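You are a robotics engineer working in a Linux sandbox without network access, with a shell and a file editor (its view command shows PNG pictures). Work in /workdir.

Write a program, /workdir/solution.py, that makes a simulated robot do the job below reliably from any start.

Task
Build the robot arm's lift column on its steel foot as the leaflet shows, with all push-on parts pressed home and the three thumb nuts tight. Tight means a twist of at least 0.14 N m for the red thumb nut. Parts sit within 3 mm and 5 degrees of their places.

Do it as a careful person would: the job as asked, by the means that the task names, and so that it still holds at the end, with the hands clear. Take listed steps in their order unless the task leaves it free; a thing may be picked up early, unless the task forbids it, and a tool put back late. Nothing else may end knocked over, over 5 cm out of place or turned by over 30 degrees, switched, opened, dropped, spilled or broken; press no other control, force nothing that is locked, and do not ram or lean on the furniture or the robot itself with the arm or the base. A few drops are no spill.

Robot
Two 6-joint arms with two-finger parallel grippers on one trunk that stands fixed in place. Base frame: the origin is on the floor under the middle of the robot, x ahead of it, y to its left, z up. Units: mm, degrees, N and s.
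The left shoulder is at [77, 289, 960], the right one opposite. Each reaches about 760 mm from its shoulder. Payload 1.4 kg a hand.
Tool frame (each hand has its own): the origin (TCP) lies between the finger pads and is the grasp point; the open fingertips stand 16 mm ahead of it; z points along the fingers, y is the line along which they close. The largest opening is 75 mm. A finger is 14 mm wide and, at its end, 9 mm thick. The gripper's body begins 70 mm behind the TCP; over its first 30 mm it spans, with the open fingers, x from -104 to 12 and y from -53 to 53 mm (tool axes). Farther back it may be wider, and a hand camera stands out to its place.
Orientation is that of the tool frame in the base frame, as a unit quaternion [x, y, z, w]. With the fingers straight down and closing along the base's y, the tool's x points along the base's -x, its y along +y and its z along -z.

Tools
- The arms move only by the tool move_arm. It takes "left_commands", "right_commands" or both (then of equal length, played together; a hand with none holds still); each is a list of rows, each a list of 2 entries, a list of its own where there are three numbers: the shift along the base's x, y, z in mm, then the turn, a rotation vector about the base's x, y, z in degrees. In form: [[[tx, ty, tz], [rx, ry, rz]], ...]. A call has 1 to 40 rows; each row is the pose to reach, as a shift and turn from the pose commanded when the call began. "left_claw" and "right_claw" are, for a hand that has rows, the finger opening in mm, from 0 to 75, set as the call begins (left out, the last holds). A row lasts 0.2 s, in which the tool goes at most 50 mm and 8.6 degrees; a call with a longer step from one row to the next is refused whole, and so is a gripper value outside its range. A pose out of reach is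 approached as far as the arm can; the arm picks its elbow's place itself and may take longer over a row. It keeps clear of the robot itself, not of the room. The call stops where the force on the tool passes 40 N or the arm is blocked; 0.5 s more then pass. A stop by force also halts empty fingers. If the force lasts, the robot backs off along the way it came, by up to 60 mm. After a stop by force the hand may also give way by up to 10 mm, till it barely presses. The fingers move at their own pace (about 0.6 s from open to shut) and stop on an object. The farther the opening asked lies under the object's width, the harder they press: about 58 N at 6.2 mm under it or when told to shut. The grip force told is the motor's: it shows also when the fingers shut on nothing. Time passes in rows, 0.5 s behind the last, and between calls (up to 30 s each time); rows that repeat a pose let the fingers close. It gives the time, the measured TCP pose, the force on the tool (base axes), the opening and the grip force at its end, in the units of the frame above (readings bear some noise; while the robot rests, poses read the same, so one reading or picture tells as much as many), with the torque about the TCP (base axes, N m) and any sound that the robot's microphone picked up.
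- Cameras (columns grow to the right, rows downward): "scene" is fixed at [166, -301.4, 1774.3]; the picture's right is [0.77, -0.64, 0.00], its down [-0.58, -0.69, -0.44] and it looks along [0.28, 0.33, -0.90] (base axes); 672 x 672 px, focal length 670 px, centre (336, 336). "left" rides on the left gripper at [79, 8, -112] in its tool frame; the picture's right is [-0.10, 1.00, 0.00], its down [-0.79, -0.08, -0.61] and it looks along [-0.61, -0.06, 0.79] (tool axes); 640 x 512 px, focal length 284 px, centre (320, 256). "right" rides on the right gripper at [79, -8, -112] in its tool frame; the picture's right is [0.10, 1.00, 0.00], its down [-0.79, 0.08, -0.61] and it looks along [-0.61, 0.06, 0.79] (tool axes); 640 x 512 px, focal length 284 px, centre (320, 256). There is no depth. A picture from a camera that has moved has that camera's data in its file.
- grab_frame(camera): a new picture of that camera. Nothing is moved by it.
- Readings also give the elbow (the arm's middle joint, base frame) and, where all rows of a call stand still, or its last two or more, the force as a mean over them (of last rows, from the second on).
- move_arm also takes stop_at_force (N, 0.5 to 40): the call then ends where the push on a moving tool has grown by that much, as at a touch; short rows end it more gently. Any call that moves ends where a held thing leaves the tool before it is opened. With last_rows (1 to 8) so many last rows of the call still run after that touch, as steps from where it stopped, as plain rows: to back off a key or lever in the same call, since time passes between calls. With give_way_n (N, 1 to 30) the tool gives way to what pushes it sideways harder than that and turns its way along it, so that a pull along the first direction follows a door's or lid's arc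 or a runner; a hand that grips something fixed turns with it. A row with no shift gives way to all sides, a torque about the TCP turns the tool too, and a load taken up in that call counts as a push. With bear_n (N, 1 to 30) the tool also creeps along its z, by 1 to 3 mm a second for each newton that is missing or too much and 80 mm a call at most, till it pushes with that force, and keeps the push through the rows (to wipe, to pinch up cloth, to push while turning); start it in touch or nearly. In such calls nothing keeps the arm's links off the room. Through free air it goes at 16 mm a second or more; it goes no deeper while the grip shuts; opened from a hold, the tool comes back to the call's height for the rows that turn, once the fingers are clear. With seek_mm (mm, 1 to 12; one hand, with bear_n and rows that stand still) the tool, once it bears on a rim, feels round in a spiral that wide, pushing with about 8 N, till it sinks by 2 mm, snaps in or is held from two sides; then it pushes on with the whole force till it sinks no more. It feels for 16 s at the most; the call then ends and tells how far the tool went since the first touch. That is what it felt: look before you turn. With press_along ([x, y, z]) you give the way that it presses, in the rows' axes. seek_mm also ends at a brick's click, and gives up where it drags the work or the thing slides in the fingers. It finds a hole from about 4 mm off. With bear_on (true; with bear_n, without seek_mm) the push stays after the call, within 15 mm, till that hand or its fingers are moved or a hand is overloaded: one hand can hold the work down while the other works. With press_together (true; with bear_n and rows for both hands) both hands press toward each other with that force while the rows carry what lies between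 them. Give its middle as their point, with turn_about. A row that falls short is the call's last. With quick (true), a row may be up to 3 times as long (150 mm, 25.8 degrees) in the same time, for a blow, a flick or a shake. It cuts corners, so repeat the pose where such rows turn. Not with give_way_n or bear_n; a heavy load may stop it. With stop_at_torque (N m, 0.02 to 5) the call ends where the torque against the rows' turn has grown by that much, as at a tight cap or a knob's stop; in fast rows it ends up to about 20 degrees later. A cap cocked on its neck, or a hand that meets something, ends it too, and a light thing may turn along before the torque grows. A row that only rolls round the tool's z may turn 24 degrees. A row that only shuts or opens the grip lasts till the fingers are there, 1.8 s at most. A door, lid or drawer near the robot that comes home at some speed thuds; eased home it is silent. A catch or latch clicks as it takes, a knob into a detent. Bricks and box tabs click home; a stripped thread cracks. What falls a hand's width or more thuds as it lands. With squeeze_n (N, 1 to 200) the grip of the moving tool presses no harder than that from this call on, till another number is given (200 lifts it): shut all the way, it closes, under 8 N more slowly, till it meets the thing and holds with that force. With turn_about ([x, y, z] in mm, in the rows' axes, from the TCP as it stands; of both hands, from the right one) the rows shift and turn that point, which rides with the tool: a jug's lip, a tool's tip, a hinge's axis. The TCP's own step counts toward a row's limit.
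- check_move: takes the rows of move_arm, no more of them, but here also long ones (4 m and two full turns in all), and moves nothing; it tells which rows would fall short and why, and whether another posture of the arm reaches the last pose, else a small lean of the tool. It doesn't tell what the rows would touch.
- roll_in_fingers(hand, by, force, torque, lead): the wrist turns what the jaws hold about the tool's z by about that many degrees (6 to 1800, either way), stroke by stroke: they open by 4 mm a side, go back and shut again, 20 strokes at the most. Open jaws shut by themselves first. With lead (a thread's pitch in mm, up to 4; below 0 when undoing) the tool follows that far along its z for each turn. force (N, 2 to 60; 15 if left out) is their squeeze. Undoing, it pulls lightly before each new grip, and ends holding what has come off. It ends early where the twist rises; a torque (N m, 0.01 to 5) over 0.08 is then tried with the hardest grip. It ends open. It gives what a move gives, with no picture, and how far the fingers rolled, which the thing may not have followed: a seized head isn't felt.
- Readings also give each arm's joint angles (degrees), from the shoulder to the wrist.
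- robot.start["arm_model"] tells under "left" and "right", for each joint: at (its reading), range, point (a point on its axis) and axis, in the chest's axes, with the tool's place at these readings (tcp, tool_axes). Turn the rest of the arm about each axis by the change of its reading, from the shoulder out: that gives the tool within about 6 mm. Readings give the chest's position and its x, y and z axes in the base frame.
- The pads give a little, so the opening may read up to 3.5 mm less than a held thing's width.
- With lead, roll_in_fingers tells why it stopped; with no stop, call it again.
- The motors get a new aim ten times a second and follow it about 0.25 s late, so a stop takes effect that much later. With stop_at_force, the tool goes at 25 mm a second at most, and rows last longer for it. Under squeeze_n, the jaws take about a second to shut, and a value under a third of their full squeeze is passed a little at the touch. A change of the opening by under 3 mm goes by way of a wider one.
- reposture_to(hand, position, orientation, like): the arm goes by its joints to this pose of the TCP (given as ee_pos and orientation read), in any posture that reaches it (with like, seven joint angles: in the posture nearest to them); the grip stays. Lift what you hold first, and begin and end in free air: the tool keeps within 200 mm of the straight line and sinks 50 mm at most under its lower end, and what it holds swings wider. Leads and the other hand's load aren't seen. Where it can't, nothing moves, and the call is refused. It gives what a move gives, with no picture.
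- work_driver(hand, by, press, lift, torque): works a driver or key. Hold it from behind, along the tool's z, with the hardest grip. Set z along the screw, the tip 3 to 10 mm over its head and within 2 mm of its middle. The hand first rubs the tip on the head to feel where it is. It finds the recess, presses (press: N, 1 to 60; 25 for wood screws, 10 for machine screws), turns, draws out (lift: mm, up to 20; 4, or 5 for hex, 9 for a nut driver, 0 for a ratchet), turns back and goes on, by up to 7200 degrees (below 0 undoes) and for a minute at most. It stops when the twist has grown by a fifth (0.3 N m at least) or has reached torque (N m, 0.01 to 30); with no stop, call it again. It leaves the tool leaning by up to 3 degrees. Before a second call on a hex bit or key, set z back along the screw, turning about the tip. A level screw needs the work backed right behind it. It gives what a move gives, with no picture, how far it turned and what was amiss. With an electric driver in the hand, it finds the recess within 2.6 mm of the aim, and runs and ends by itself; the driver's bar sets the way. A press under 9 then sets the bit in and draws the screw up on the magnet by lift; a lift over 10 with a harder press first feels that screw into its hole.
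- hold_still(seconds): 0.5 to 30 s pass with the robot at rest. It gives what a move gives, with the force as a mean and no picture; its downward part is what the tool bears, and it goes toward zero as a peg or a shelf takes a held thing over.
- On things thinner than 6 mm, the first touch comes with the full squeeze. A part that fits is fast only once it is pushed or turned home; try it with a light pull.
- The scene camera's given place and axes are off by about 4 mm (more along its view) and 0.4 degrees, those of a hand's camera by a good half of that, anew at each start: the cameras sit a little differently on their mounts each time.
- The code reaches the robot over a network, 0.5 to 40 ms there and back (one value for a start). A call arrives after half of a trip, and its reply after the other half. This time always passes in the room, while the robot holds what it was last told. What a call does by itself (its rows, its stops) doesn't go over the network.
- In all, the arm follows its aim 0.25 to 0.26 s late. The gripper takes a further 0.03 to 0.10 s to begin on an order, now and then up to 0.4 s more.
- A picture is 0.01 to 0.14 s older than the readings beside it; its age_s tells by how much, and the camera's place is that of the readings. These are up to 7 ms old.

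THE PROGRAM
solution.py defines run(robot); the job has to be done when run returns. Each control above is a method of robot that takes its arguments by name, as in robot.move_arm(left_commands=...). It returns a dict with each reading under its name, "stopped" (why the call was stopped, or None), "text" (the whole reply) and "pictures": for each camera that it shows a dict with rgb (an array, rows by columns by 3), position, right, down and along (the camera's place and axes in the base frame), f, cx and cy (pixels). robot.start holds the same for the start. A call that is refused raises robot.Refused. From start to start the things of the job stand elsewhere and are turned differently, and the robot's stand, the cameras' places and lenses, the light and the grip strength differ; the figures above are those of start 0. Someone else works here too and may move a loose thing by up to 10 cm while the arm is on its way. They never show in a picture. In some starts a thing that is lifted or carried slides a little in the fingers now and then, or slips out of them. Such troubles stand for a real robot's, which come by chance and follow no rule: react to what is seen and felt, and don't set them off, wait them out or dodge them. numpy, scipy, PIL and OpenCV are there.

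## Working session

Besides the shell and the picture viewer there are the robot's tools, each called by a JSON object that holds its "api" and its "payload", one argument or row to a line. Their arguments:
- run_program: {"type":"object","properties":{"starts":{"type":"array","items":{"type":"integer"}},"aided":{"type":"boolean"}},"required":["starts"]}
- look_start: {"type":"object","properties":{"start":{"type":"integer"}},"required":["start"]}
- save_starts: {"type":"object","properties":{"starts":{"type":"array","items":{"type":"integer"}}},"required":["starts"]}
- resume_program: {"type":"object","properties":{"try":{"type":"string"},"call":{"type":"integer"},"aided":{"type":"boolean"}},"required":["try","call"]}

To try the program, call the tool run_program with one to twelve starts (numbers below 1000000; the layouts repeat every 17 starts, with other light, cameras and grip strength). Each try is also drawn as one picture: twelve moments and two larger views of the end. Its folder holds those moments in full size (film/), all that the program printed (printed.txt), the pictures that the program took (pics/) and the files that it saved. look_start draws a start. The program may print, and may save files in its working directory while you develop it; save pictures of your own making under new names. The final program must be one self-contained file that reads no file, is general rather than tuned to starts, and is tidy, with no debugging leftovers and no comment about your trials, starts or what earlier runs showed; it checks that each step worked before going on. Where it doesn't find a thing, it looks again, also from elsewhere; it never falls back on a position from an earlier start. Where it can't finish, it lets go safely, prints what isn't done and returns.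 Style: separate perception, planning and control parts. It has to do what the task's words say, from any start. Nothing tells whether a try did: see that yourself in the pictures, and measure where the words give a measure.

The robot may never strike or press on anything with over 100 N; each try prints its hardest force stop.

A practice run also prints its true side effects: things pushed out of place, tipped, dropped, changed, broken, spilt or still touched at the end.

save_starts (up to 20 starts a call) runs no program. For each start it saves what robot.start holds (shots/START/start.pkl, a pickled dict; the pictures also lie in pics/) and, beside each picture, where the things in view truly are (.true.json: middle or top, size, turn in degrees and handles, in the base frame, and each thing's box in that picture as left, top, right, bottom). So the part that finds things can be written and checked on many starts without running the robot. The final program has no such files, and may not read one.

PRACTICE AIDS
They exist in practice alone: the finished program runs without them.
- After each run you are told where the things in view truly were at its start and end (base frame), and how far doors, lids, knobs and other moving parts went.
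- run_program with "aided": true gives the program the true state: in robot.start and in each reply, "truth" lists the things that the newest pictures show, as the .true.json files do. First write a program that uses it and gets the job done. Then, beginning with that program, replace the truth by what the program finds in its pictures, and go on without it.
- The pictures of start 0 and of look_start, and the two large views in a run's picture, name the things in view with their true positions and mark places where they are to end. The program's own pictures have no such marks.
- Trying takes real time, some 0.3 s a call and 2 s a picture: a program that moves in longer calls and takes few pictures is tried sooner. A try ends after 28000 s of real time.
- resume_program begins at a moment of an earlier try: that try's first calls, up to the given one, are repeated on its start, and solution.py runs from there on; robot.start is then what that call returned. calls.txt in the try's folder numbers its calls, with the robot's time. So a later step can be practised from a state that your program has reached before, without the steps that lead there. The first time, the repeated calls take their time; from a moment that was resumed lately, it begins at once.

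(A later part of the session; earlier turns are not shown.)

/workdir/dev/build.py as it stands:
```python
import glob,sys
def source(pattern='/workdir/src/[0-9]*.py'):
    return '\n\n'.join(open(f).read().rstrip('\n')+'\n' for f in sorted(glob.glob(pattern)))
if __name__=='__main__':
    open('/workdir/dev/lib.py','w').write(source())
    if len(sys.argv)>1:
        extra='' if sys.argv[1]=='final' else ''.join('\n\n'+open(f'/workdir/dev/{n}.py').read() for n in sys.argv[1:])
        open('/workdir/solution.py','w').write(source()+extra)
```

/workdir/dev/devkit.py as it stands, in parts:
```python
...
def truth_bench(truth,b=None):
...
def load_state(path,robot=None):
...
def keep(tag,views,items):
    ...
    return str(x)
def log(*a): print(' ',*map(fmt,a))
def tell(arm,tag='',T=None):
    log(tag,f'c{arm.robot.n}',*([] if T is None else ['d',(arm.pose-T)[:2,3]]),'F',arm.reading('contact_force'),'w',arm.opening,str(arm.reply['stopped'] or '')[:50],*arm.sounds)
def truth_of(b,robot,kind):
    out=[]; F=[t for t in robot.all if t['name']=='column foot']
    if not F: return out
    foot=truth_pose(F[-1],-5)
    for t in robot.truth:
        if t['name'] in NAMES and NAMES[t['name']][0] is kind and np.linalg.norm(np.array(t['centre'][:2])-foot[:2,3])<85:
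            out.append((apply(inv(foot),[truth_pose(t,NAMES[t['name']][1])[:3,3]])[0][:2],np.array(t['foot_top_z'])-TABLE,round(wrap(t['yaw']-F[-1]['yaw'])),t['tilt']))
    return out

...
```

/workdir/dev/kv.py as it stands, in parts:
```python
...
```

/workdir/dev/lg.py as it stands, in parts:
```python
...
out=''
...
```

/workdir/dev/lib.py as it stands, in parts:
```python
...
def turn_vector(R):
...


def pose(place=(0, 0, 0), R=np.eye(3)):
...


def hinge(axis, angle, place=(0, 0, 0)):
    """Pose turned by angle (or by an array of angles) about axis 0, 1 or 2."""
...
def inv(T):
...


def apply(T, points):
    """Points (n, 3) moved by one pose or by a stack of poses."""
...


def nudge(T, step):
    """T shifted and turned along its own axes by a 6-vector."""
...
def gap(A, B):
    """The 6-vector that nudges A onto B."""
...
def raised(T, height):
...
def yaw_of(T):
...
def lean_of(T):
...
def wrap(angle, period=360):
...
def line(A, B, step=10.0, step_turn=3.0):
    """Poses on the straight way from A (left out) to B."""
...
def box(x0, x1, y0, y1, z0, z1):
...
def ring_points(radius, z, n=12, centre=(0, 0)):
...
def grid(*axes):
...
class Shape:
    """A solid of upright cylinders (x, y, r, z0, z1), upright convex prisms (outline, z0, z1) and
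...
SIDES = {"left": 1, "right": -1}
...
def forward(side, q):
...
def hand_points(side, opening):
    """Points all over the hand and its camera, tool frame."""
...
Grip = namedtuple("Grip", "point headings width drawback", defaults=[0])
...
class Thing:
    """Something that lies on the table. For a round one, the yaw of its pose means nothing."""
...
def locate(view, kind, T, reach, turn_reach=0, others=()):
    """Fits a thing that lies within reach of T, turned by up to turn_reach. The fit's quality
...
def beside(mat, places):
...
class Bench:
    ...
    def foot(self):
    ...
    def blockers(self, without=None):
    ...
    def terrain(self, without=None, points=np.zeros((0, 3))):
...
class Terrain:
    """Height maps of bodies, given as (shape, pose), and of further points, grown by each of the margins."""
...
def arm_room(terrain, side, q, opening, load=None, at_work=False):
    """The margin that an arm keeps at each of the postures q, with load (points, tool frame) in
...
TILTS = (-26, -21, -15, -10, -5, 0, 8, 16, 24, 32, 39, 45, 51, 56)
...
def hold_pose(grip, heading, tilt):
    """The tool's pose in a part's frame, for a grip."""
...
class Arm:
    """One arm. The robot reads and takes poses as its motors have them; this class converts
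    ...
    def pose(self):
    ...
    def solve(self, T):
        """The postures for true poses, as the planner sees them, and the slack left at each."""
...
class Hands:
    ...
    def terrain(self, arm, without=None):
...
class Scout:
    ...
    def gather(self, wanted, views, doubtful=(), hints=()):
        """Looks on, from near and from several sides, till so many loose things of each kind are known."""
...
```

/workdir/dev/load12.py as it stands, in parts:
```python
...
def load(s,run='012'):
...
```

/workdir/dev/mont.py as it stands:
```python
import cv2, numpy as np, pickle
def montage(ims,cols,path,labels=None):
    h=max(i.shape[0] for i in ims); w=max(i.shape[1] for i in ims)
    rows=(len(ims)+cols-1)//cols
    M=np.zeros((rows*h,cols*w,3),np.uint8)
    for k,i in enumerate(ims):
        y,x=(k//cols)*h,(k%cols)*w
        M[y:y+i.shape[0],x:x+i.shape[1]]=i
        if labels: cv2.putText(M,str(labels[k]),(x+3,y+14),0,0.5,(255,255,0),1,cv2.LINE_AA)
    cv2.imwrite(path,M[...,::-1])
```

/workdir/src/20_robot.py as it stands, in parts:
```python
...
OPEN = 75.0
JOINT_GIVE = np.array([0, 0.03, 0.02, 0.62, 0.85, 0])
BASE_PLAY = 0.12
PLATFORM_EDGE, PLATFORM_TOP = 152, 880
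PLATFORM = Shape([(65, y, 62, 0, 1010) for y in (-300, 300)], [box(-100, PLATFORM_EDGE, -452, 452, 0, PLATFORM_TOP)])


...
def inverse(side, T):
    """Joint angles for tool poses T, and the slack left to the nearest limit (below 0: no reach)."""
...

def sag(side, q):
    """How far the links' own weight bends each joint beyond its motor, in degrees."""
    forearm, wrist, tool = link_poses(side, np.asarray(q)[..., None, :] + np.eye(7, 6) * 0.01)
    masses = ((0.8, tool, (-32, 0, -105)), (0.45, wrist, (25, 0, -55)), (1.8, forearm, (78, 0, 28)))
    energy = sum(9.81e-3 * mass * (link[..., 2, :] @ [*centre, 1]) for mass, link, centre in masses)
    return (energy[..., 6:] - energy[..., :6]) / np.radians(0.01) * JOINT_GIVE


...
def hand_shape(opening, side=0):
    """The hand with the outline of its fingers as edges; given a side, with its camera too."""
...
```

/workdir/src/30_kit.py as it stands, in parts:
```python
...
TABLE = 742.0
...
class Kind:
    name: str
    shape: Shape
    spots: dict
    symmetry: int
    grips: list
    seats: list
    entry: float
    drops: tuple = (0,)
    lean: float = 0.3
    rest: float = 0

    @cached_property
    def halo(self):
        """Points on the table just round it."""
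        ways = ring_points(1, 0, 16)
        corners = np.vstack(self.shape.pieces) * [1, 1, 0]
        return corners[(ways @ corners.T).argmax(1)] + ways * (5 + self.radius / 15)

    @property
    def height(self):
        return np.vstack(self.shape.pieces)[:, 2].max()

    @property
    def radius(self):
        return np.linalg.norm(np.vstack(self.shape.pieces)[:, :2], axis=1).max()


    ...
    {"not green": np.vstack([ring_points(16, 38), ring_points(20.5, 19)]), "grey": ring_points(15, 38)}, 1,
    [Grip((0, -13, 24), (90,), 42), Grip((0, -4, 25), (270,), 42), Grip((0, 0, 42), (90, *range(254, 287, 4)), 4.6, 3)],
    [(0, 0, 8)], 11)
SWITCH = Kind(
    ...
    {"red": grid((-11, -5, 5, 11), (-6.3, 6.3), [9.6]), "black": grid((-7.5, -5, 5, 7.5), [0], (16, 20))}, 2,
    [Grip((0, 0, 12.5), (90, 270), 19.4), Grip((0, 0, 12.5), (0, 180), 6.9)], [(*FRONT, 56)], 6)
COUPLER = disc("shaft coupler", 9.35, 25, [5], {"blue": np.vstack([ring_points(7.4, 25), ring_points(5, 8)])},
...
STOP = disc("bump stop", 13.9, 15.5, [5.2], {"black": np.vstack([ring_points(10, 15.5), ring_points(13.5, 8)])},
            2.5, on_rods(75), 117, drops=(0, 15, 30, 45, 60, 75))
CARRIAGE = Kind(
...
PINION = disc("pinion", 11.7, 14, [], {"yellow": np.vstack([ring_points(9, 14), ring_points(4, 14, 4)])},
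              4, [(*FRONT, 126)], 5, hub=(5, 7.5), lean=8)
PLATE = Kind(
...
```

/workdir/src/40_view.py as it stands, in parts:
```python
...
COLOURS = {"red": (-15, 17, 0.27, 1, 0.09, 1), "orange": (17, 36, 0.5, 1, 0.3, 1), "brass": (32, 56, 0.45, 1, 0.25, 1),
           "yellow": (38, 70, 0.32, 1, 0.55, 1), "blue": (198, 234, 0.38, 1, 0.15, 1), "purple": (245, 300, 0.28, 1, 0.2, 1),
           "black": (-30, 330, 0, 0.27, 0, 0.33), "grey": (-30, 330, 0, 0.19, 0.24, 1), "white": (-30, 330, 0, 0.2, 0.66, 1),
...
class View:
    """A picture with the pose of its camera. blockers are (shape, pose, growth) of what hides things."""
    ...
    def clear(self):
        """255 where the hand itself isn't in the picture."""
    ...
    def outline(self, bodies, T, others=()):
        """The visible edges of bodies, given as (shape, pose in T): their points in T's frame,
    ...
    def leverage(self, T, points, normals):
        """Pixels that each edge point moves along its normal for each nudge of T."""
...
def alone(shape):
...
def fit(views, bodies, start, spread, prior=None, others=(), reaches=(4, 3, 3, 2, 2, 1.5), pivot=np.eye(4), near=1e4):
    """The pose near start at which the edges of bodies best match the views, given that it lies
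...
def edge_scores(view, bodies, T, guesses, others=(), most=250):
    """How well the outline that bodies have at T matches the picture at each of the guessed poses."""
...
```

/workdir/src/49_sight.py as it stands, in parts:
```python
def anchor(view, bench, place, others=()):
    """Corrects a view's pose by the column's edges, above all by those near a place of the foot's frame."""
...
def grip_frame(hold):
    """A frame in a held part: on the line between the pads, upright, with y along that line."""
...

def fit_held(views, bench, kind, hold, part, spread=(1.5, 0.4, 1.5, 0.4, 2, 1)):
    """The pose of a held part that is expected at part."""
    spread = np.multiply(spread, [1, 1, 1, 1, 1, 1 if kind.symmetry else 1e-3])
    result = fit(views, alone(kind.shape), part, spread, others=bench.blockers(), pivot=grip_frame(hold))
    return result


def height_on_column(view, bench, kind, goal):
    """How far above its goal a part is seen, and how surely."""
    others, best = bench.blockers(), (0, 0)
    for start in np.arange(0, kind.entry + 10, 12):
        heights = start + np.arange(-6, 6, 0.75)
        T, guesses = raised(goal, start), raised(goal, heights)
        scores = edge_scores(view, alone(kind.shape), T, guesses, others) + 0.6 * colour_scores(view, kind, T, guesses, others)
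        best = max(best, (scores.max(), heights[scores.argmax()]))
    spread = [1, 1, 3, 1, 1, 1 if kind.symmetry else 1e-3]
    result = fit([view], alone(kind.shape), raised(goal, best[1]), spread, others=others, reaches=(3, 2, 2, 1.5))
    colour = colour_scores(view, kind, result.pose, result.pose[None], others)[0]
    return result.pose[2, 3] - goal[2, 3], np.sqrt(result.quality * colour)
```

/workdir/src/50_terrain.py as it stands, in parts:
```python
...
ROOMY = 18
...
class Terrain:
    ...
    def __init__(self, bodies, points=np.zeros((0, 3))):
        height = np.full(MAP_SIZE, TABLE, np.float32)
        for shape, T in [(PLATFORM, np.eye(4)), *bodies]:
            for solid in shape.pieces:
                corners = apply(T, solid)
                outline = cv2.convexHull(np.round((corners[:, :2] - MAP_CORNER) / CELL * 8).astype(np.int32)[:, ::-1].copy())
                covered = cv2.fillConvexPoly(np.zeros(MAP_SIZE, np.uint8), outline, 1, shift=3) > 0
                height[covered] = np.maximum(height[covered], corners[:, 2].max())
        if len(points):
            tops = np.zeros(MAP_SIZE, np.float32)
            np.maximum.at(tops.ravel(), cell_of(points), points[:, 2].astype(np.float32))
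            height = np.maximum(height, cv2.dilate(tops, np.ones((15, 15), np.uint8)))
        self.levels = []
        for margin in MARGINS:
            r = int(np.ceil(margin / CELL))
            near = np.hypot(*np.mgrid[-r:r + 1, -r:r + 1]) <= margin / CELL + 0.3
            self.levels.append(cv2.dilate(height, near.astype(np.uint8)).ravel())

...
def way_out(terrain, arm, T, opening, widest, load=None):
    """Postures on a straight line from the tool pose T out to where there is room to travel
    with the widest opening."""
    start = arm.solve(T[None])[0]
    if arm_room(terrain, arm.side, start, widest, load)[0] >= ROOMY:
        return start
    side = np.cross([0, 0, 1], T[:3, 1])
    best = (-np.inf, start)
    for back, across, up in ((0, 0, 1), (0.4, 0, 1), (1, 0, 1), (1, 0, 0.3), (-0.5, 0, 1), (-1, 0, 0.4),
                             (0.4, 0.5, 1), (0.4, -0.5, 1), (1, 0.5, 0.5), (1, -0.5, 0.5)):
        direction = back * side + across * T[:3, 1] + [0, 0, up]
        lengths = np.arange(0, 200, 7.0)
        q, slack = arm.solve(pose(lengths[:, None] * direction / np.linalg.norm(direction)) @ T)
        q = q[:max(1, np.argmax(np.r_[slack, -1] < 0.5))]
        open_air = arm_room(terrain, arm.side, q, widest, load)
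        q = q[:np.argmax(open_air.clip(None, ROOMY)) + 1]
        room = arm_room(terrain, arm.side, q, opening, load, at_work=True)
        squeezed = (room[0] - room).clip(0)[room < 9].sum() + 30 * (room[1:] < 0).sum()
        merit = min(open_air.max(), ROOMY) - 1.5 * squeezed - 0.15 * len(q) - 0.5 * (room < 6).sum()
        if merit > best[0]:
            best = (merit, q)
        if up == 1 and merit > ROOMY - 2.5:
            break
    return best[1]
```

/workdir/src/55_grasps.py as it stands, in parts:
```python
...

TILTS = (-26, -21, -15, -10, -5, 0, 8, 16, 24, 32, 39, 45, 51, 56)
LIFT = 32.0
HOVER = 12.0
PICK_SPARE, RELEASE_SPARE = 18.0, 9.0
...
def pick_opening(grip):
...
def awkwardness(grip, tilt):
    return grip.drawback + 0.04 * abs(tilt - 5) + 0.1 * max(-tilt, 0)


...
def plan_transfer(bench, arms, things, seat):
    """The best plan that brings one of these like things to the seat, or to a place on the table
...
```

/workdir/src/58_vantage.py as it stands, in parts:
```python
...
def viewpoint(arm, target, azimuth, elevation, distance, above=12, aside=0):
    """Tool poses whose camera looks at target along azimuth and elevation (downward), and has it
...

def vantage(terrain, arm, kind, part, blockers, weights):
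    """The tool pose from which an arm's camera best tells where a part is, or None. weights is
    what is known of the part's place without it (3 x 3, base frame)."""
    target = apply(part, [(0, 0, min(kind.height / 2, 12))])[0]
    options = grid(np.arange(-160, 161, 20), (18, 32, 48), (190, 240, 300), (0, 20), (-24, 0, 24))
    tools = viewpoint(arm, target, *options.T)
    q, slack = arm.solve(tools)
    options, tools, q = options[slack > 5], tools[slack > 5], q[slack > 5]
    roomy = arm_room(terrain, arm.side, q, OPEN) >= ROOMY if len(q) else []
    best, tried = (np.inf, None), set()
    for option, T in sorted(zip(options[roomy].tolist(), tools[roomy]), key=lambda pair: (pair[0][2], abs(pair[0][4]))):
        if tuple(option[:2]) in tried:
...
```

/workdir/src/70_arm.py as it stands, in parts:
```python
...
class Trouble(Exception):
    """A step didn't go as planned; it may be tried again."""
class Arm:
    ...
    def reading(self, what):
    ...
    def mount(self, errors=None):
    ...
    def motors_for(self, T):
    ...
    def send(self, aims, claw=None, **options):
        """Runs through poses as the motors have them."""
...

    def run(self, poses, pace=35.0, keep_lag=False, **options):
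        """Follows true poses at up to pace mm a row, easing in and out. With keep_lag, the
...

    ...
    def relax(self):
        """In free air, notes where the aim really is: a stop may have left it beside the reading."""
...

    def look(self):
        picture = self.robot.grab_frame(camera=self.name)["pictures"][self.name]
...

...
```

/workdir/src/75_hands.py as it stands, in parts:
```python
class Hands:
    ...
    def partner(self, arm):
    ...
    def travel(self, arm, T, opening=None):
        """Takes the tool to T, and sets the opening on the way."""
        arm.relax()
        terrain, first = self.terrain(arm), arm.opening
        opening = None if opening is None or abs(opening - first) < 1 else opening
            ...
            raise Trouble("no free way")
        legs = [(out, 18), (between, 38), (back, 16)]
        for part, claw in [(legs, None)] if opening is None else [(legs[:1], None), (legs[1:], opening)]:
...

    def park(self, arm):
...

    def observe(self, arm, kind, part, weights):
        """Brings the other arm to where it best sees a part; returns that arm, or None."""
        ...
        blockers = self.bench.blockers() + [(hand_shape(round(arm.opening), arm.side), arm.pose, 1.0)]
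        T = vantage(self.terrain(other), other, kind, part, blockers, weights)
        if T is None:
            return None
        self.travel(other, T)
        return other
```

View /workdir/tmp/a.png

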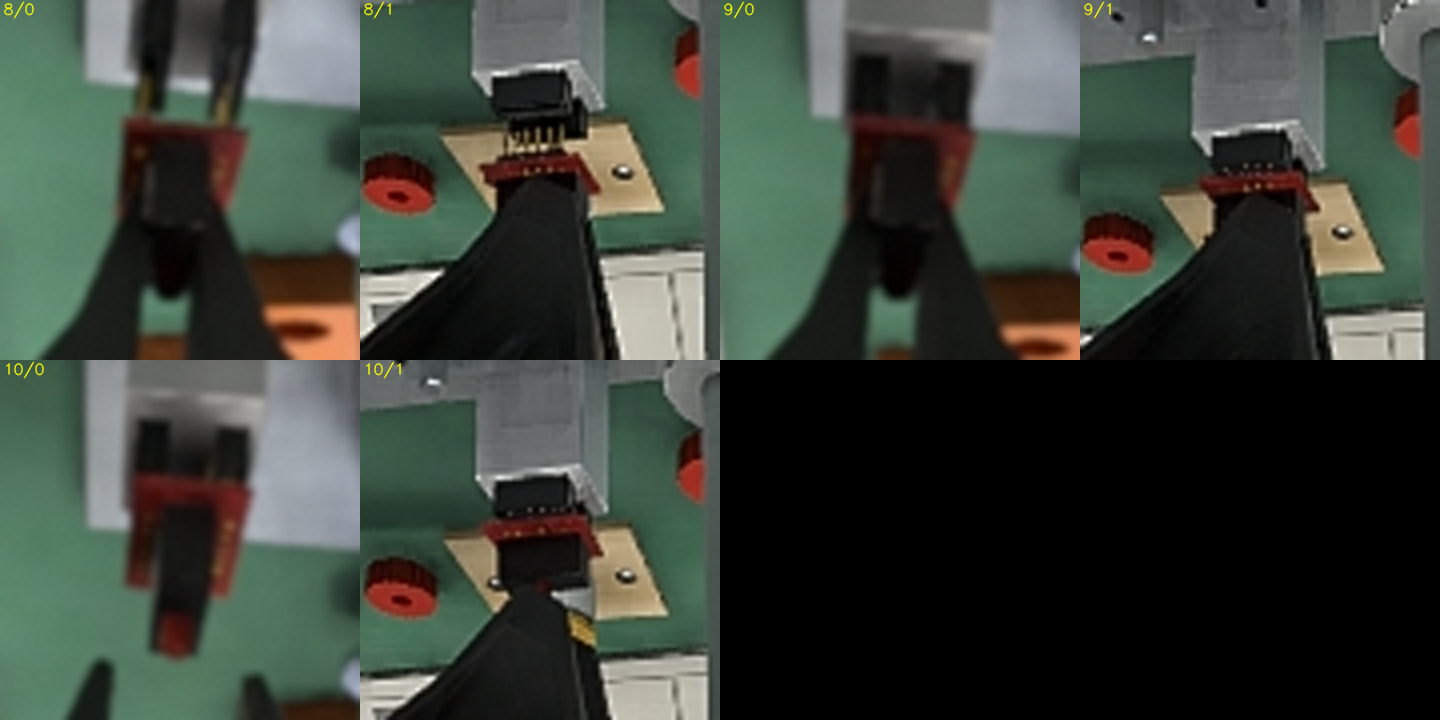

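```bash
cd /workdir/dev; python build.py; cat > t23.py <<'EOF'
from lib import *
exec(open('devkit.py').read())
S,n,L=load_state(f'../runs/{sys.argv[1]}/error.pkl'); H=S.hands; L=L[0]; arm=L['arm']; T=L['T']; terrain=H.terrain(arm)
print(arm.name,arm.opening,{k:v for k,v in L.items() if np.ndim(v)==0})
P=inv(H.bench.foot)@arm.pose; print('tool in foot',P[:3,3],wrap(yaw_of(P)-180),180-lean_of(P))
print(arm.posture,arm.solve(arm.pose))
for k in ('out','back'):
    print(k,len(L[k]),arm_room(terrain,arm.side,L[k],L['widest']),arm_room(terrain,arm.side,L[k],L['first'],at_work=True),forward(arm.side,L[k][-1])[:3,3]-forward(arm.side,L[k][0])[:3,3])
up=raised(arm.pose,np.arange(0,140,10.)); q,s=arm.solve(up); print(s,arm_room(terrain,arm.side,q,L['first'],at_work=True))
EOF
python t23.py 016_start2; grep -n "pick fit" ../runs/016_start0/log.txt | tail -7
```

```text
left 27.8 {'arm': <lib.Arm object at 0x7fc14b26c1a0>, 'opening': 75.0, 'first': 27.8, 'last': 75.0, 'widest': 75.0}
tool in foot [-5.84 -0.67 83.11] -70.73931486045015 11.543530287206181
[ -41.49   54.29   63.43   58.68   10.97 -116.94] (array([ -41.49,   54.29,   63.43,   58.68,   10.97, -116.94]), np.float64(2.564350968163609))
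out 1 [-1] [-1] [0. 0. 0.]
back 1 [18] [24] [0. 0. 0.]
[ 2.56  2.56  2.56  2.56  2.56  2.56  2.56  2.56  2.56  2.55  2.54  2.53 -0.47 -5.78] [-1 -1  4  4  4  6  6 13 18 18 18 24 24 24]
255:  pick fit 0.81 140 [-0.8 2.8 -0.4 -0.1 -0.0 -1.3]
274:  pick fit 0.47 92 [-3.3 0.4 0.6 -0.4 7.8 -0.1]
278:  pick fit 0.45 89 [-1.5 0.2 -1.6 0.5 0.9 0.0]
282:  pick fit 0.47 89 [-1.4 -0.2 -0.2 0.1 0.2 -0.0]
286:  pick fit 0.34 89 [-1.5 -0.2 -0.4 -0.4 0.5 0.0]
290:  pick fit 0.30 89 [-0.3 0.4 -0.8 -0.4 -0.1 -0.0]
294:  pick fit 0.34 89 [-0.6 0.2 -1.0 0.4 -0.2 -0.0]
```

```bash
cd /workdir/dev; python kv.py 016_start0 45 4 o 62 63 23 43 58 38 3 18
```

```text
(no output)
```

View /workdir/tmp/a.png

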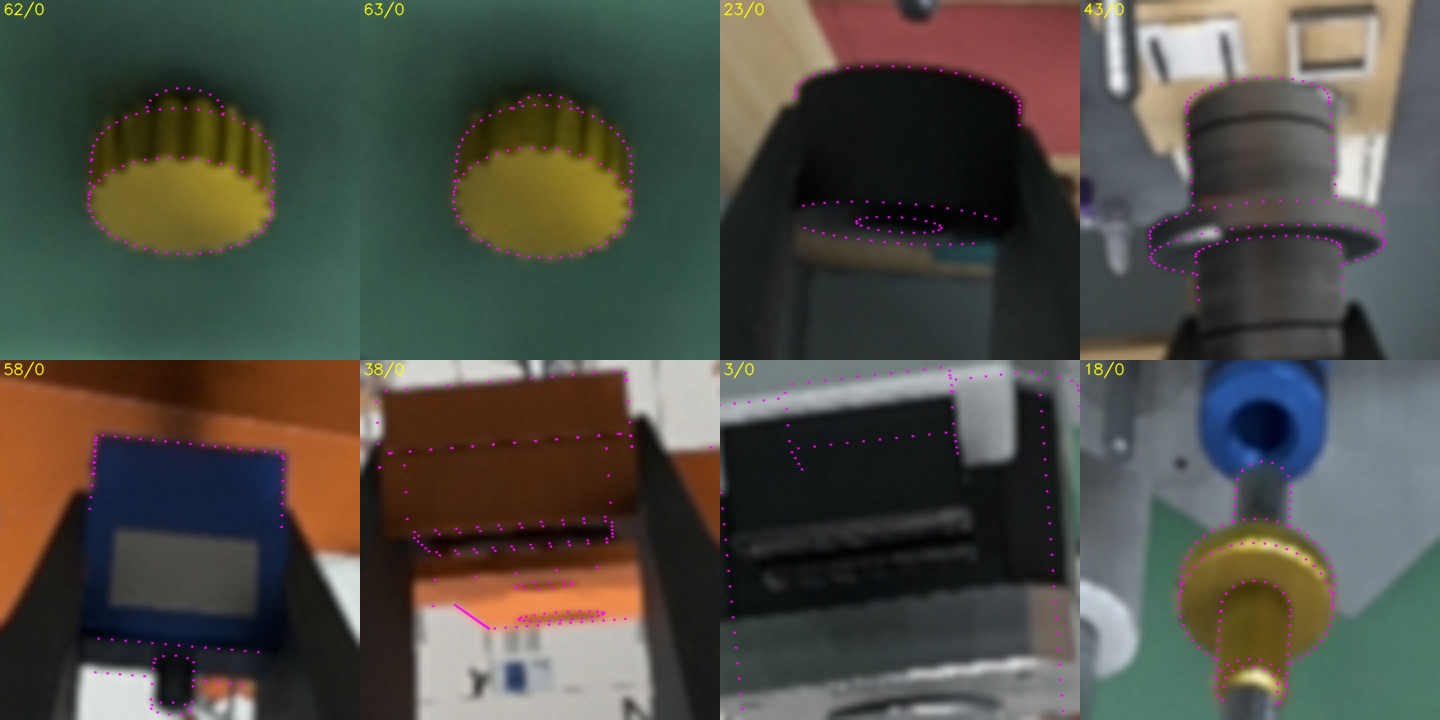

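```bash
cd /workdir/dev; python kv.py 016_start0 110 2.2 o 1 2 3
```

```text
(no output)
```

View /workdir/tmp/a.png

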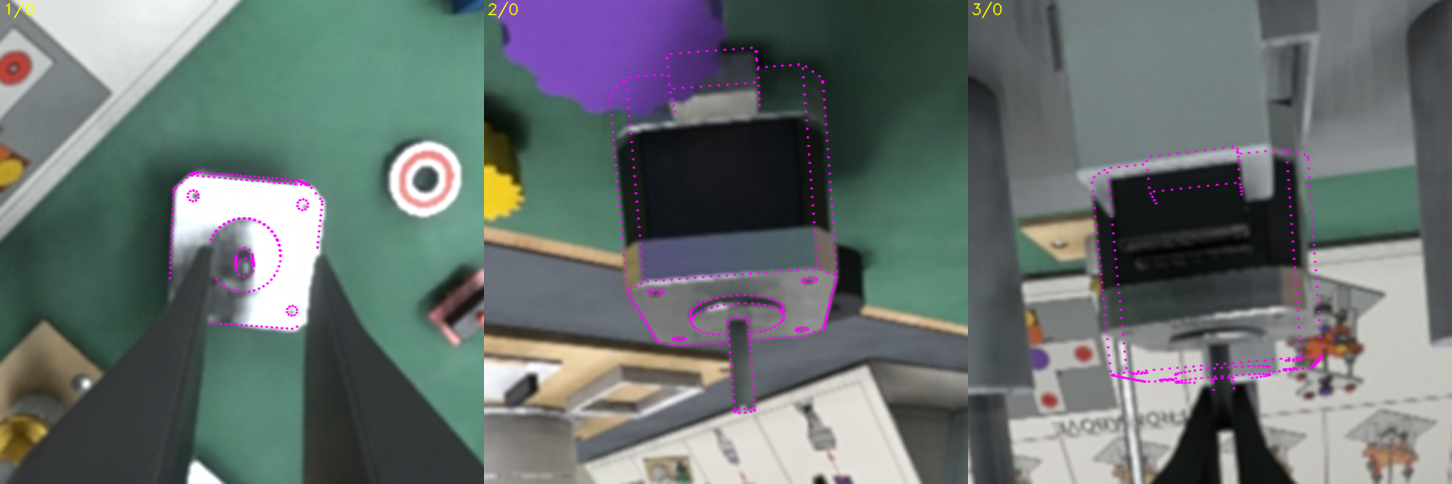

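```bash
cd /workdir/dev; cat > t24.py <<'EOF'
from lib import *
exec(open('devkit.py').read())
for s in range(17):
    d=pickle.load(open(f'../shots/{s}/start.pkl','rb')); R=type('R',(),{'start':d}); arms=[Arm(R,h) for h in SIDES]
    b=truth_bench(json.load(open(f'../shots/{s}/pics/000_scene.true.json'))['things']); b.loose=[]; terrain=b.terrain(); res={}
    for hd in range(0,360,45):
        w=42 if hd%90==0 else 53.5
        for off,z,tilt,arm in product((-13,-7,0,7,13) if hd%90==0 else (-3,0,3),(24,30),(-35,-30,*TILTS,62),arms):
            g=Grip((off*np.cos(np.radians(hd)),off*np.sin(np.radians(hd)),z),(hd,),w); hold=hold_pose(g,hd,tilt)
            q,slack=arm.solve(raised(b.foot@pose((0,0,8))@hold,np.array([0,13,26.])))
            if slack.min()<2: continue
            room=arm_room(terrain,arm.side,q,w+6,at_work=True).min()
            if room>=0:
                m=min(room,9)+min(slack.min(),10)/5-abs(tilt)/50-abs(off)/20-z/100
                if m>res.get(hd,(-9,))[0]: res[hd]=(m,f'h{hd} {arm.name[0]} t{tilt} o{off} z{z} room{room} sl{slack.min():.0f}')
    print(s,b.foot[:2,3].round(),round(yaw_of(b.foot)),'; '.join(v[1] for v in sorted(res.values(),reverse=True)))
EOF
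python t24.py
```

```text
0 [461.   6.] -88 h90 l t62 o-13 z24 room9 sl31
1 [347. -16.] -87 h270 l t-30 o7 z24 room9 sl2; h90 l t56 o0 z24 room6 sl26
2 [502.   9.] -87 h90 l t62 o-13 z24 room9 sl33
3 [281.  44.] -93 h270 r t-15 o-7 z24 room0 sl8
4 [347. -32.] -92 h90 l t62 o-7 z24 room6 sl22
5 [383. -66.] 94 h270 r t-15 o13 z24 room0 sl7
6 [400. 110.] -90 h90 l t62 o-13 z24 room9 sl25
7 [462.  21.] -94 h90 l t62 o-13 z24 room9 sl38
8 [443.  60.] -90 h90 l t62 o-13 z24 room9 sl36
9 [348. 174.] -89 h270 r t-26 o0 z24 room9 sl5; h90 l t56 o0 z24 room6 sl11
10 [343.  10.] -90 h90 l t56 o0 z24 room6 sl28
11 [349.  34.] 12 h90 r t62 o-13 z24 room9 sl18; h270 r t-35 o0 z24 room9 sl4
12 [371.  93.] 91 h270 l t-21 o7 z24 room9 sl7
13 [346. 166.] -86 h270 r t-26 o7 z24 room9 sl2; h90 r t62 o-7 z24 room6 sl20
14 [430.   9.] -89 h90 l t62 o-13 z24 room9 sl29
15 [443.  10.] -90 h90 l t62 o-13 z24 room9 sl32
16 [360. -29.] -88 h90 l t62 o-13 z24 room9 sl20
```

```bash
cd /workdir/dev; cat > t24.py <<'EOF'
from lib import *
exec(open('devkit.py').read())
bare=Terrain([])
for s in (0,1,2,3,4,5,9,10,11,12,13,16):
    d=pickle.load(open(f'../shots/{s}/start.pkl','rb')); R=type('R',(),{'start':d}); arms=[Arm(R,h) for h in SIDES]
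    b=truth_bench(json.load(open(f'../shots/{s}/pics/000_scene.true.json'))['things']); b.loose=[]; terrain=b.terrain(); res={}
    for hd,y,z,tilt,drop in product((90,270),(-14,-7,0,7),(24,29),(-30,-26,-21,-18,-15,-10,51,56,60),(0,7)):
        g=Grip((0,y,z),(hd,),42); hold=hold_pose(g,hd,tilt)
        if apply(hold,hand_points(1,60))[:,2].min()<7: continue
        for arm in arms:
            q,slack=arm.solve(raised(b.foot@pose((0,0,8))@hold,np.array([drop,13,26.])))
            if slack.min()<2: continue
            room=arm_room(terrain,arm.side,q,42+7,at_work=True).min()
            if room>=0:
                m=min(room,9)+min(slack.min(),10)/5-abs(tilt)/50-abs(y)/20-z/30-drop/10
                res.setdefault(hd,[]).append((m,f'h{hd} {arm.name[0]} t{tilt} y{y} z{z} d{drop} room{room} sl{slack.min():.0f}'))
    print(s,b.foot[:2,3].round(),round(yaw_of(b.foot)),'; '.join(x[1] for v in res.values() for x in sorted(v,reverse=True)[:2]))
EOF
python t24.py
```

```text
0 [461.   6.] -88 h90 r t60 y-14 z29 d0 room9 sl35; h90 l t60 y-14 z29 d0 room9 sl32
1 [347. -16.] -87 h90 r t56 y0 z24 d0 room6 sl31; h90 l t56 y0 z24 d0 room6 sl26; h270 l t-30 y-7 z24 d0 room9 sl2; h270 l t-30 y-14 z24 d0 room9 sl4
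2 [502.   9.] -87 h90 r t60 y-14 z29 d0 room9 sl39; h90 l t60 y-14 z29 d0 room9 sl35
3 [281.  44.] -93 h270 r t-15 y7 z24 d0 room0 sl8; h270 r t-15 y7 z29 d0 room0 sl8
4 [347. -32.] -92 h90 r t56 y0 z24 d0 room4 sl28; h90 l t56 y0 z24 d0 room4 sl28
5 [383. -66.] 94 h270 r t-18 y-7 z29 d7 room6 sl2; h270 r t-15 y-14 z24 d0 room2 sl7
9 [348. 174.] -89 h90 r t56 y0 z24 d0 room6 sl24; h90 l t56 y0 z24 d0 room6 sl11; h270 r t-30 y0 z24 d0 room9 sl5; h270 r t-26 y0 z29 d0 room9 sl5
10 [343.  10.] -90 h90 r t56 y0 z24 d0 room6 sl27; h90 l t56 y0 z24 d0 room6 sl28
11 [349.  34.] 12 h90 r t60 y-14 z29 d0 room9 sl20; h90 r t60 y-14 z29 d7 room9 sl20; h270 r t-30 y0 z24 d0 room9 sl3; h270 r t-26 y0 z24 d0 room9 sl3
12 [371.  93.] 91 h270 l t-18 y-14 z24 d0 room9 sl10; h270 l t-21 y-7 z24 d0 room9 sl7
13 [346. 166.] -86 h90 r t51 y0 z24 d0 room4 sl30; h90 l t51 y0 z24 d0 room4 sl17; h270 r t-26 y-7 z24 d0 room9 sl2; h270 r t-30 y-7 z24 d0 room9 sl2
16 [360. -29.] -88 h90 r t60 y-14 z29 d0 room9 sl28; h90 l t60 y-14 z29 d0 room9 sl22
```

```bash
cd /workdir/src; python - <<'EOF'
import re
def sub(f,a,b,n=1):
    s=open(f).read(); assert a in s,(f,a); open(f,'w').write(s.replace(a,b,n))
# robot model
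sub('20_robot.py','BASE_PLAY = 0.12','JOINT_SOFTNESS = np.array([0.2, 0.16, 0.22, 3.4, 3.2, 4.5])\nBASE_PLAY = 0.12')
sub('20_robot.py','''def sag(side, q):''','''def overdrive(side, q, force):
    """How far each joint's aim has to lie beyond q for the tool to push with this force."""
    places = forward(side, q + np.eye(7, 6) * 0.01)[:, :3, 3]
    return (places[:6] - places[6]) @ force / 1000 / np.radians(0.01) * JOINT_SOFTNESS


def sag(side, q):''')
sub('20_robot.py','[box(-100, PLATFORM_EDGE, -452, 452, 0, PLATFORM_TOP)])','[box(-100, PLATFORM_EDGE, -452, 452, 0, PLATFORM_TOP)])\nPLATFORM_ZONE = Shape(PLATFORM.cylinders, [box(-100, PLATFORM_EDGE + 8, -452, 452, 0, PLATFORM_TOP + 8)])')
sub('50_terrain.py','[(PLATFORM, np.eye(4)), *bodies]','[(PLATFORM_ZONE, np.eye(4)), *bodies]')
sub('50_terrain.py','squeezed = (room[0] - room).clip(0)[room < 9].sum() + 30 * (room[1:] < 0).sum()','squeezed = (np.maximum.accumulate(room) - room)[room < 9].sum() + 6 * (room[1:] < 0).sum()')
sub('30_kit.py','[Grip((0, -13, 24), (90,), 42), Grip((0, -4, 25), (270,), 42), Grip((0, 0, 42), (90, *range(254, 287, 4)), 4.6, 3)],\n    [(0, 0, 8)], 11)',
 '[Grip((0, y, z), (90, 270), 42, (z - 24 - y / 2) / 8) for y in (0, -7, -14) for z in (24, 29)]\n    + [Grip((0, 0, 42), range(254, 287, 4), 4.6, 8)], [(0, 0, 8)], 11, drops=(0, 6), clicks=False)')
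sub('30_kit.py','    rest: float = 0\n','    rest: float = 0\n    clicks: bool = True\n')
sub('30_kit.py','drops=(0, 15, 30, 45, 60, 75))','drops=(0, 15, 30, 45, 60, 75), clicks=False)')
sub('30_kit.py','[Grip((0, 0, 12.5), (90, 270), 19.4), ','[Grip((0, 0, 12.5), (90, 270), 19.4, 1), ')
sub('30_kit.py','hub=(5, 7.5), lean=8','hub=(5, 5.7), lean=8')
sub('40_view.py','"yellow": (38, 70, 0.32, 1, 0.55, 1)','"yellow": (38, 70, 0.32, 1, 0.42, 1)')
sub('55_grasps.py','TILTS = (-26, -21, -15, -10, -5, 0, 8, 16, 24, 32, 39, 45, 51, 56)','TILTS = (-30, -26, -21, -18, -15, -10, -5, 0, 8, 16, 24, 32, 39, 45, 51, 56, 60)')
sub('55_grasps.py','return grip.drawback + 0.04 * abs(tilt - 5) + 0.1 * max(-tilt, 0)','return grip.drawback + 0.06 * abs(tilt)')
s=open('70_arm.py').read()
a=s.index('    def run(self'); b=s.index('    def look(self)')
s=s[:a]+'''    def run(self, poses, pace=35.0, **options):
        """Follows true poses at up to pace mm a row, easing in and out."""
        motors = self.motors_for(poses)[0]
        held = inverse(self.side, self.read_pose)[0][0] - BASE_PLAY * self.play
        for row in motors:
            if abs(row[0] - held) > 0.1:
                self.play, held = np.sign(row[0] - held), row[0]
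            row[0] += BASE_PLAY * self.play
        return self.drive(motors, pace, **options)

    def drive(self, motors, pace, **options):
        """Follows angles of the motors."""
        motors = np.vstack([inverse(self.side, self.aim)[0], motors])
        poses = forward(self.side, motors)
        shifts = np.linalg.norm(np.diff(poses[:, :3, 3], axis=0), axis=1)
        turns = np.linalg.norm(turn_vector(poses[1:, :3, :3] @ np.swapaxes(poses[:-1, :3, :3], 1, 2)), axis=1)
        rows = np.r_[0, np.cumsum(np.maximum(shifts, 5 * turns) / pace + 1e-6)]
        n = int(rows[-1]) + 1
        marks = (np.arange(1, n + 1) if n < 3 else np.r_[np.arange(0.5, n), n]) / n * rows[-1]
        return self.send(forward(self.side, np.stack([np.interp(marks, rows, q) for q in motors.T], 1)), **options)

    def trim(self):
        """In free air, moves the noted aim toward the reading, so that the next move makes up for the sag."""
        lag = gap(self.aim, self.read_pose)
        self.aim = nudge(self.aim, lag * np.interp(np.linalg.norm(lag[:3]), (1, 4), (0.5, 1)))

    def slide(self, T, pace=12.0, **options):
        """Goes straight through free air to the true pose T."""
        cut = self.run(line(self.pose, T), pace, **options)
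        self.trim()
        return cut

    def settle(self, T, within=1.0):
        """Goes to T, and makes up for what the soft joints fell short of it."""
        for _ in range(3):
            self.slide(T, 6)
            error = gap(self.pose, T)
            if np.linalg.norm(error[:3]) < within and np.linalg.norm(error[3:]) < 0.7:
                break

    def bear(self, T, force, **options):
        """From a touch at T, pushes straight down with so many newtons."""
        motors = self.motors_for(T)[0] + [BASE_PLAY * self.play, 0, 0, 0, 0, 0]
        return self.drive(motors + overdrive(self.side, motors, (0, 0, -force)), 8, **options)

    def jaws(self, opening, **options):
        self.send(self.aim[None], opening, **options)

'''+s[b:]
open('70_arm.py','w').write(s)
sub('75_hands.py','        arm.relax()\n','')
sub('75_hands.py','''                if cut:
''','''                arm.trim()
                if cut and np.linalg.norm(gap(arm.pose, forward(arm.side, postures[-1]))[:3]) > 15:
''')
sub('75_hands.py','legs = [(out, 18), (between, 38), (back, 16)]','legs = [(out, 18), (between, 30 if arm.load else 38), (back, 16)]')
EOF
cat > 85_fitter.py <<'EOF'
# ======================================================================================
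# Control: taking parts and putting them on
# ======================================================================================

# Where a part that has met a rim is tried next, in mm from where the pictures put it.
DITHER = np.vstack([np.zeros((2, 3)), ring_points(0.9, 0, 5), ring_points(1.8, 0, 8), ring_points(2.7, 0, 10)])


class Missing(Trouble):
    """A thing isn't where it was."""


class Fitter:
    """Takes parts from the table and fits them to the column."""

    def __init__(self, hands, scout):
        self.hands, self.scout, self.bench = hands, scout, hands.bench

    def pick(self, plan, thing):
        arm, kind, bench = plan.arm, thing.kind, self.bench
        self.hands.park(self.hands.partner(arm))
        part = thing.pose @ hinge(2, plan.pick_turn)
        self.hands.travel(arm, raised(part @ plan.hold, LIFT), pick_opening(plan.grip))
        view = arm.look()
        found = locate(view, kind, part, 8, 6, bench.blockers(thing))
        log("pick fit", found.quality, gap(part, found.pose)[[0, 1, 2, 5]]); keep("pick", [view], [(kind.name, found.pose)])  #dev
        if found.quality < 0.5:
            raise Missing(thing)
        T = hinge(2, yaw_of(found.pose), found.pose[:3, 3]) @ plan.hold
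        if arm.run(raised(T, np.array([LIFT * 0.7, 4])), 10, stop_at_force=12):
            tell(arm, "TOUCH")  #dev
            if arm.pose[2, 3] > T[2, 3] + 6:
                raise Missing(thing)
        arm.trim()
        arm.slide(T, 4)
        hold = inv(found.pose) @ arm.pose
        log("hold", gap(plan.hold, hold))  #dev
        arm.jaws(0)
        tell(arm, "shut")  #dev
        if not -4.5 < arm.opening - plan.grip.width < 2.5 or arm.opening < 2:
            arm.jaws(pick_opening(plan.grip))
            raise Missing(thing)
        bench.loose.remove(thing)
        arm.load = (kind.shape, pose((0, -inv(hold)[1, 3] + inv(plan.hold)[1, 3], 0)) @ inv(hold))
        arm.slide(raised(T, LIFT))

    def set_down(self, plan, thing):
        arm = plan.arm
        T = plan.goal @ inv(arm.load[1])
        self.hands.travel(arm, raised(T, LIFT))
        arm.slide(raised(T, 6))
        arm.run(line(arm.pose, raised(T, -3)), 2.5, stop_at_force=8)
        tell(arm, "set down")  #dev
        part = arm.pose @ arm.load[1]
        self.bench.loose.append(Thing(thing.kind, hinge(2, yaw_of(part), (*part[:2, 3], TABLE)), relays=thing.relays + 1))
        self.release(arm, pick_opening(plan.grip), raised(T, LIFT))

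    def release(self, arm, opening, above):
        arm.jaws(opening)
        arm.load = None
        arm.trim()
        arm.slide(above)

    def sense(self, arm, watcher, kind, focus):
        """Where the held part is, by the hand's own view of it and by the watcher's from aside."""
        bench, views = self.bench, [hand.look() for hand in (arm, watcher) if hand]
        before = [view.tool for view in views]; quality = []  #dev
        for view in views:
            view.blockers += [(hand_shape(views[0].opening, arm.side), views[0].tool, 0.6)] * (view.arm is watcher)
            result = anchor(view, bench, focus, [(kind.shape, views[0].tool @ arm.load[1], 1.5)])
            quality.append(result.quality)  #dev
        expected = views[0].tool @ arm.load[1]
        held = fit_held(views, bench, kind, inv(arm.load[1]), expected)
        log("anchor", quality, *[(view.tool - T)[:3, 3] for view, T in zip(views, before)], "held", held.quality, gap(expected, held.pose)); keep("sense", views, [(kind.name, held.pose)])  #dev
        if held.quality > 0.25:
            arm.load = (kind.shape, inv(views[0].tool) @ held.pose)
        return views[0].tool @ arm.load[1]

    def align(self, arm, watcher, kind, goal, height):
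        """Brings the held part right over its goal, and returns the tool's pose for the goal."""
        focus = (inv(self.bench.foot) @ raised(goal, height))[:3, 3]
        for attempt in range(4):
            seen = self.sense(arm, watcher, kind, focus)
            goal = goal if kind.symmetry else goal @ hinge(2, yaw_of(inv(goal) @ seen))
            off = gap(raised(goal, height), seen)
            log("off", off)  #dev
            T = goal @ inv(seen) @ arm.pose
            if attempt and np.linalg.norm(off[:3]) < 1.5 and np.linalg.norm(off[3:]) < 1.2:
                break
            arm.settle(raised(T, height))
        return T

    def work_down(self, arm, T, level, bottom):
        """Lowers the held part from one height over its goal to another, a little at a time.
        Where it meets a rim, it is lifted and tried beside. Returns the tool's pose for the goal,
        as that turned out to be, and the height reached."""
        misses = 0
        while misses < len(DITHER):
            tried, target = pose(DITHER[misses]) @ T, max(level - (4 if misses else 7), bottom - 1.5)
            way = [raised(arm.pose, 3), raised(tried, level + 2.5)] if misses else [raised(tried, level)]
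            arm.run(np.array([*way, raised(tried, target)]), 3.5, stop_at_force=15)
            height = arm.pose[2, 3] - T[2, 3]
            log(f"{'m' * bool(misses)}{target:.0f}:{height:.1f}", (arm.pose - tried)[:2, 3], arm.reading("contact_force")[2], *arm.sounds, end=";")  #dev
            if height < bottom + 2.5 or arm.sounds:
                return tried, height
            if height < target + 2:
                T, level, misses = tried, target, 0
            else:
                level, misses = height + 0.5, misses + 1
        return T, level

    def press_home(self, arm, T):
        """Presses harder and harder till the part clicks."""
        for force in (5, 10, 15, 20):
            if arm.sounds:
                break
            arm.bear(T, force)
            tell(arm, f"bear {force} at {arm.pose[2, 3] - T[2, 3]:.1f}", T)  #dev
        arm.bear(T, 0)

    def insert(self, plan, kind, seat):
        arm, goal = plan.arm, plan.goal
        hover = raised(goal, kind.entry + HOVER)
        self.hands.travel(arm, hover @ inv(arm.load[1]))
        watcher = self.hands.observe(arm, kind, raised(goal, kind.entry + 4))
        T = self.align(arm, watcher, kind, goal, kind.entry + 4)
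        arm.sounds.clear()
        T, height = self.work_down(arm, T, kind.entry + 3, plan.drop)
        log("")  #dev
        if height < 2.5 and kind.clicks:
            self.press_home(arm, T)
        seen = self.sense(arm, watcher, kind, seat)  #dev
        log("off", gap(goal, seen), "truth", truth_of(self.bench, arm.robot, kind, seat))  #dev
        self.release(arm, plan.grip.width + RELEASE_SPARE, raised(T, min(plan.drop + 25, kind.entry + HOVER)))
        view = arm.look()
        anchor(view, self.bench, seat, [(kind.shape, goal, 1.5)])
        log("seen at", height_on_column(view, self.bench, kind, goal), "truth", truth_of(self.bench, arm.robot, kind, seat)); keep("done", [view], [(kind.name, goal)])  #dev
        self.bench.built.append((kind.shape, inv(self.bench.foot) @ goal))
        if height > plan.drop + 2.5:  #dev
            raise Trouble("stuck")  #dev

    def fit_part(self, kind, seat):
        bench = self.bench
        for attempt in range(4):
            things = [thing for thing in bench.loose if thing.kind is kind]
            if not things:
                self.scout.gather({kind: 1}, [])
                continue
            plan, thing, direct = plan_transfer(bench, self.hands.arms, things, bench.foot @ pose(seat))
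            if not thing:
                raise Trouble("out of reach")
            log("plan", direct, plan.arm.name, "merit", plan.merit, "tilt", plan.tilt, "grip", plan.grip.point, plan.grip.width, "drop", plan.drop, "heading", wrap(yaw_of(plan.goal @ plan.hold) - 180))  #dev
            try:
                self.pick(plan, thing)
            except Missing:
                log("MISSING")  #dev
                bench.loose.remove(thing)
                self.scout.gather({kind: len(things)}, [], hints=[thing.pose])
                continue
            if direct:
                return self.insert(plan, kind, seat)
            self.set_down(plan, thing)
        raise Trouble("too many tries")
EOF
python - <<'EOF'
def sub(f,a,b,n=1):
    s=open(f).read(); assert a in s,(f,a); open(f,'w').write(s.replace(a,b,n))
s=open('49_sight.py').read()
a=s.index('def fit_held'); b=s.index('def height_on_column')
s=s[:a]+'''def fit_held(views, bench, kind, hold, part):
    """The pose of a held part that is expected at part. The first view is the holding hand's own;
    the second, if there is one, tells how far along the first's line of sight the part is."""
    bodies, others, pivot = alone(kind.shape), bench.blockers(), grip_frame(hold)
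    spread = np.array([2, 0.8, 2, 0.6, 3, 1.5 if kind.symmetry else 1e-3])
    result = fit(views[:1], bodies, part, spread, others=others, pivot=pivot, reaches=(7, 5, 4, 3, 2, 1.5))
    if len(views) > 1:
        sight = result.pose[:3, 3] - views[0].camera[:3, 3]
        steps = np.arange(-8, 8.1, 0.5)
        guesses = pose(steps[:, None] * sight / np.linalg.norm(sight)) @ result.pose
        scores = edge_scores(views[1], bodies, result.pose, guesses, others) * (1 - steps ** 2 / 250)
        result = fit(views, bodies, guesses[scores.argmax()], spread * [2, 1, 2, 1, 1, 1], part, others, (3, 2, 2, 1.5), pivot)
    return result


'''+s[b:]
open('49_sight.py','w').write(s)
sub('75_hands.py','def observe(self, arm, kind, part, weights):','def observe(self, arm, kind, part):')
sub('75_hands.py','''        T = vantage(self.terrain(other), other, kind, part, blockers, weights)
        if T is None:
            return None
        self.travel(other, T)
        return other''','''        T = vantage(self.terrain(other), other, kind, part, blockers, (arm.pose @ arm.mount())[:3, 3])
        with suppress(Trouble):
            if T is not None:
                self.travel(other, T)
                return other
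        return None''')
s=open('58_vantage.py').read()
a=s.index('def vantage')
s=s[:a]+'''def vantage(terrain, arm, kind, part, blockers, eye):
    """The tool pose from which an arm's camera best tells how far from eye a part is, or None."""
    target = apply(part, [(0, 0, min(kind.height / 2, 12))])[0]
    depth = (target - eye) / np.linalg.norm(target - eye)
    options = grid(np.arange(-160, 161, 20), (14, 28, 44, 60), (170, 210, 260, 330), (0, 20), (-24, 0, 24))
    tools = viewpoint(arm, target, *options.T)
    q, slack = arm.solve(tools)
    options, tools, q = options[slack > 5], tools[slack > 5], q[slack > 5]
    roomy = arm_room(terrain, arm.side, q, OPEN) >= ROOMY if len(q) else []
    best, tried = (0, None), set()
    for option, T in sorted(zip(options[roomy].tolist(), tools[roomy]), key=lambda pair: (pair[0][2], abs(pair[0][4]))):
        if tuple(option[:2]) not in tried:
            tried.add(tuple(option[:2]))
            view = View(arm.robot.start["pictures"][arm.name], T @ arm.mount(), [(hand_shape(OPEN), T, 3)])
            points, _, normals = view.outline(alone(kind.shape), part, blockers)
            pull = view.leverage(part, points, normals)[:, :3] @ part[:3, :3].T @ depth
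            merit = pull @ pull / (len(pull) + 60)
            if merit > best[0] and len(pull) > 12:
                best = (merit, T)
    log("vantage", best[0], len(tried))  #dev
    return best[1]
'''
open('58_vantage.py','w').write(s)
sub('../dev/devkit.py',"def log(*a): print(' ',*map(fmt,a))","def log(*a,end='\\n'): print(' ',*map(fmt,a),end=end)")
sub('../dev/devkit.py',"def truth_of(b,robot,kind):","def truth_of(b,robot,kind,seat=None):")
sub('../dev/devkit.py',"t['tilt']))\n    return out","t['tilt']))\n    return sorted(out,key=lambda o:np.linalg.norm(o[0]-seat[:2]))[:1] if seat else out")
sub('../dev/lg.py',"l[:230]","l[:600]")
EOF
cd ../dev; echo '{"steps":[0,15]}' > cfg.json; python build.py devkit exp7
```

```text
(no output)
```

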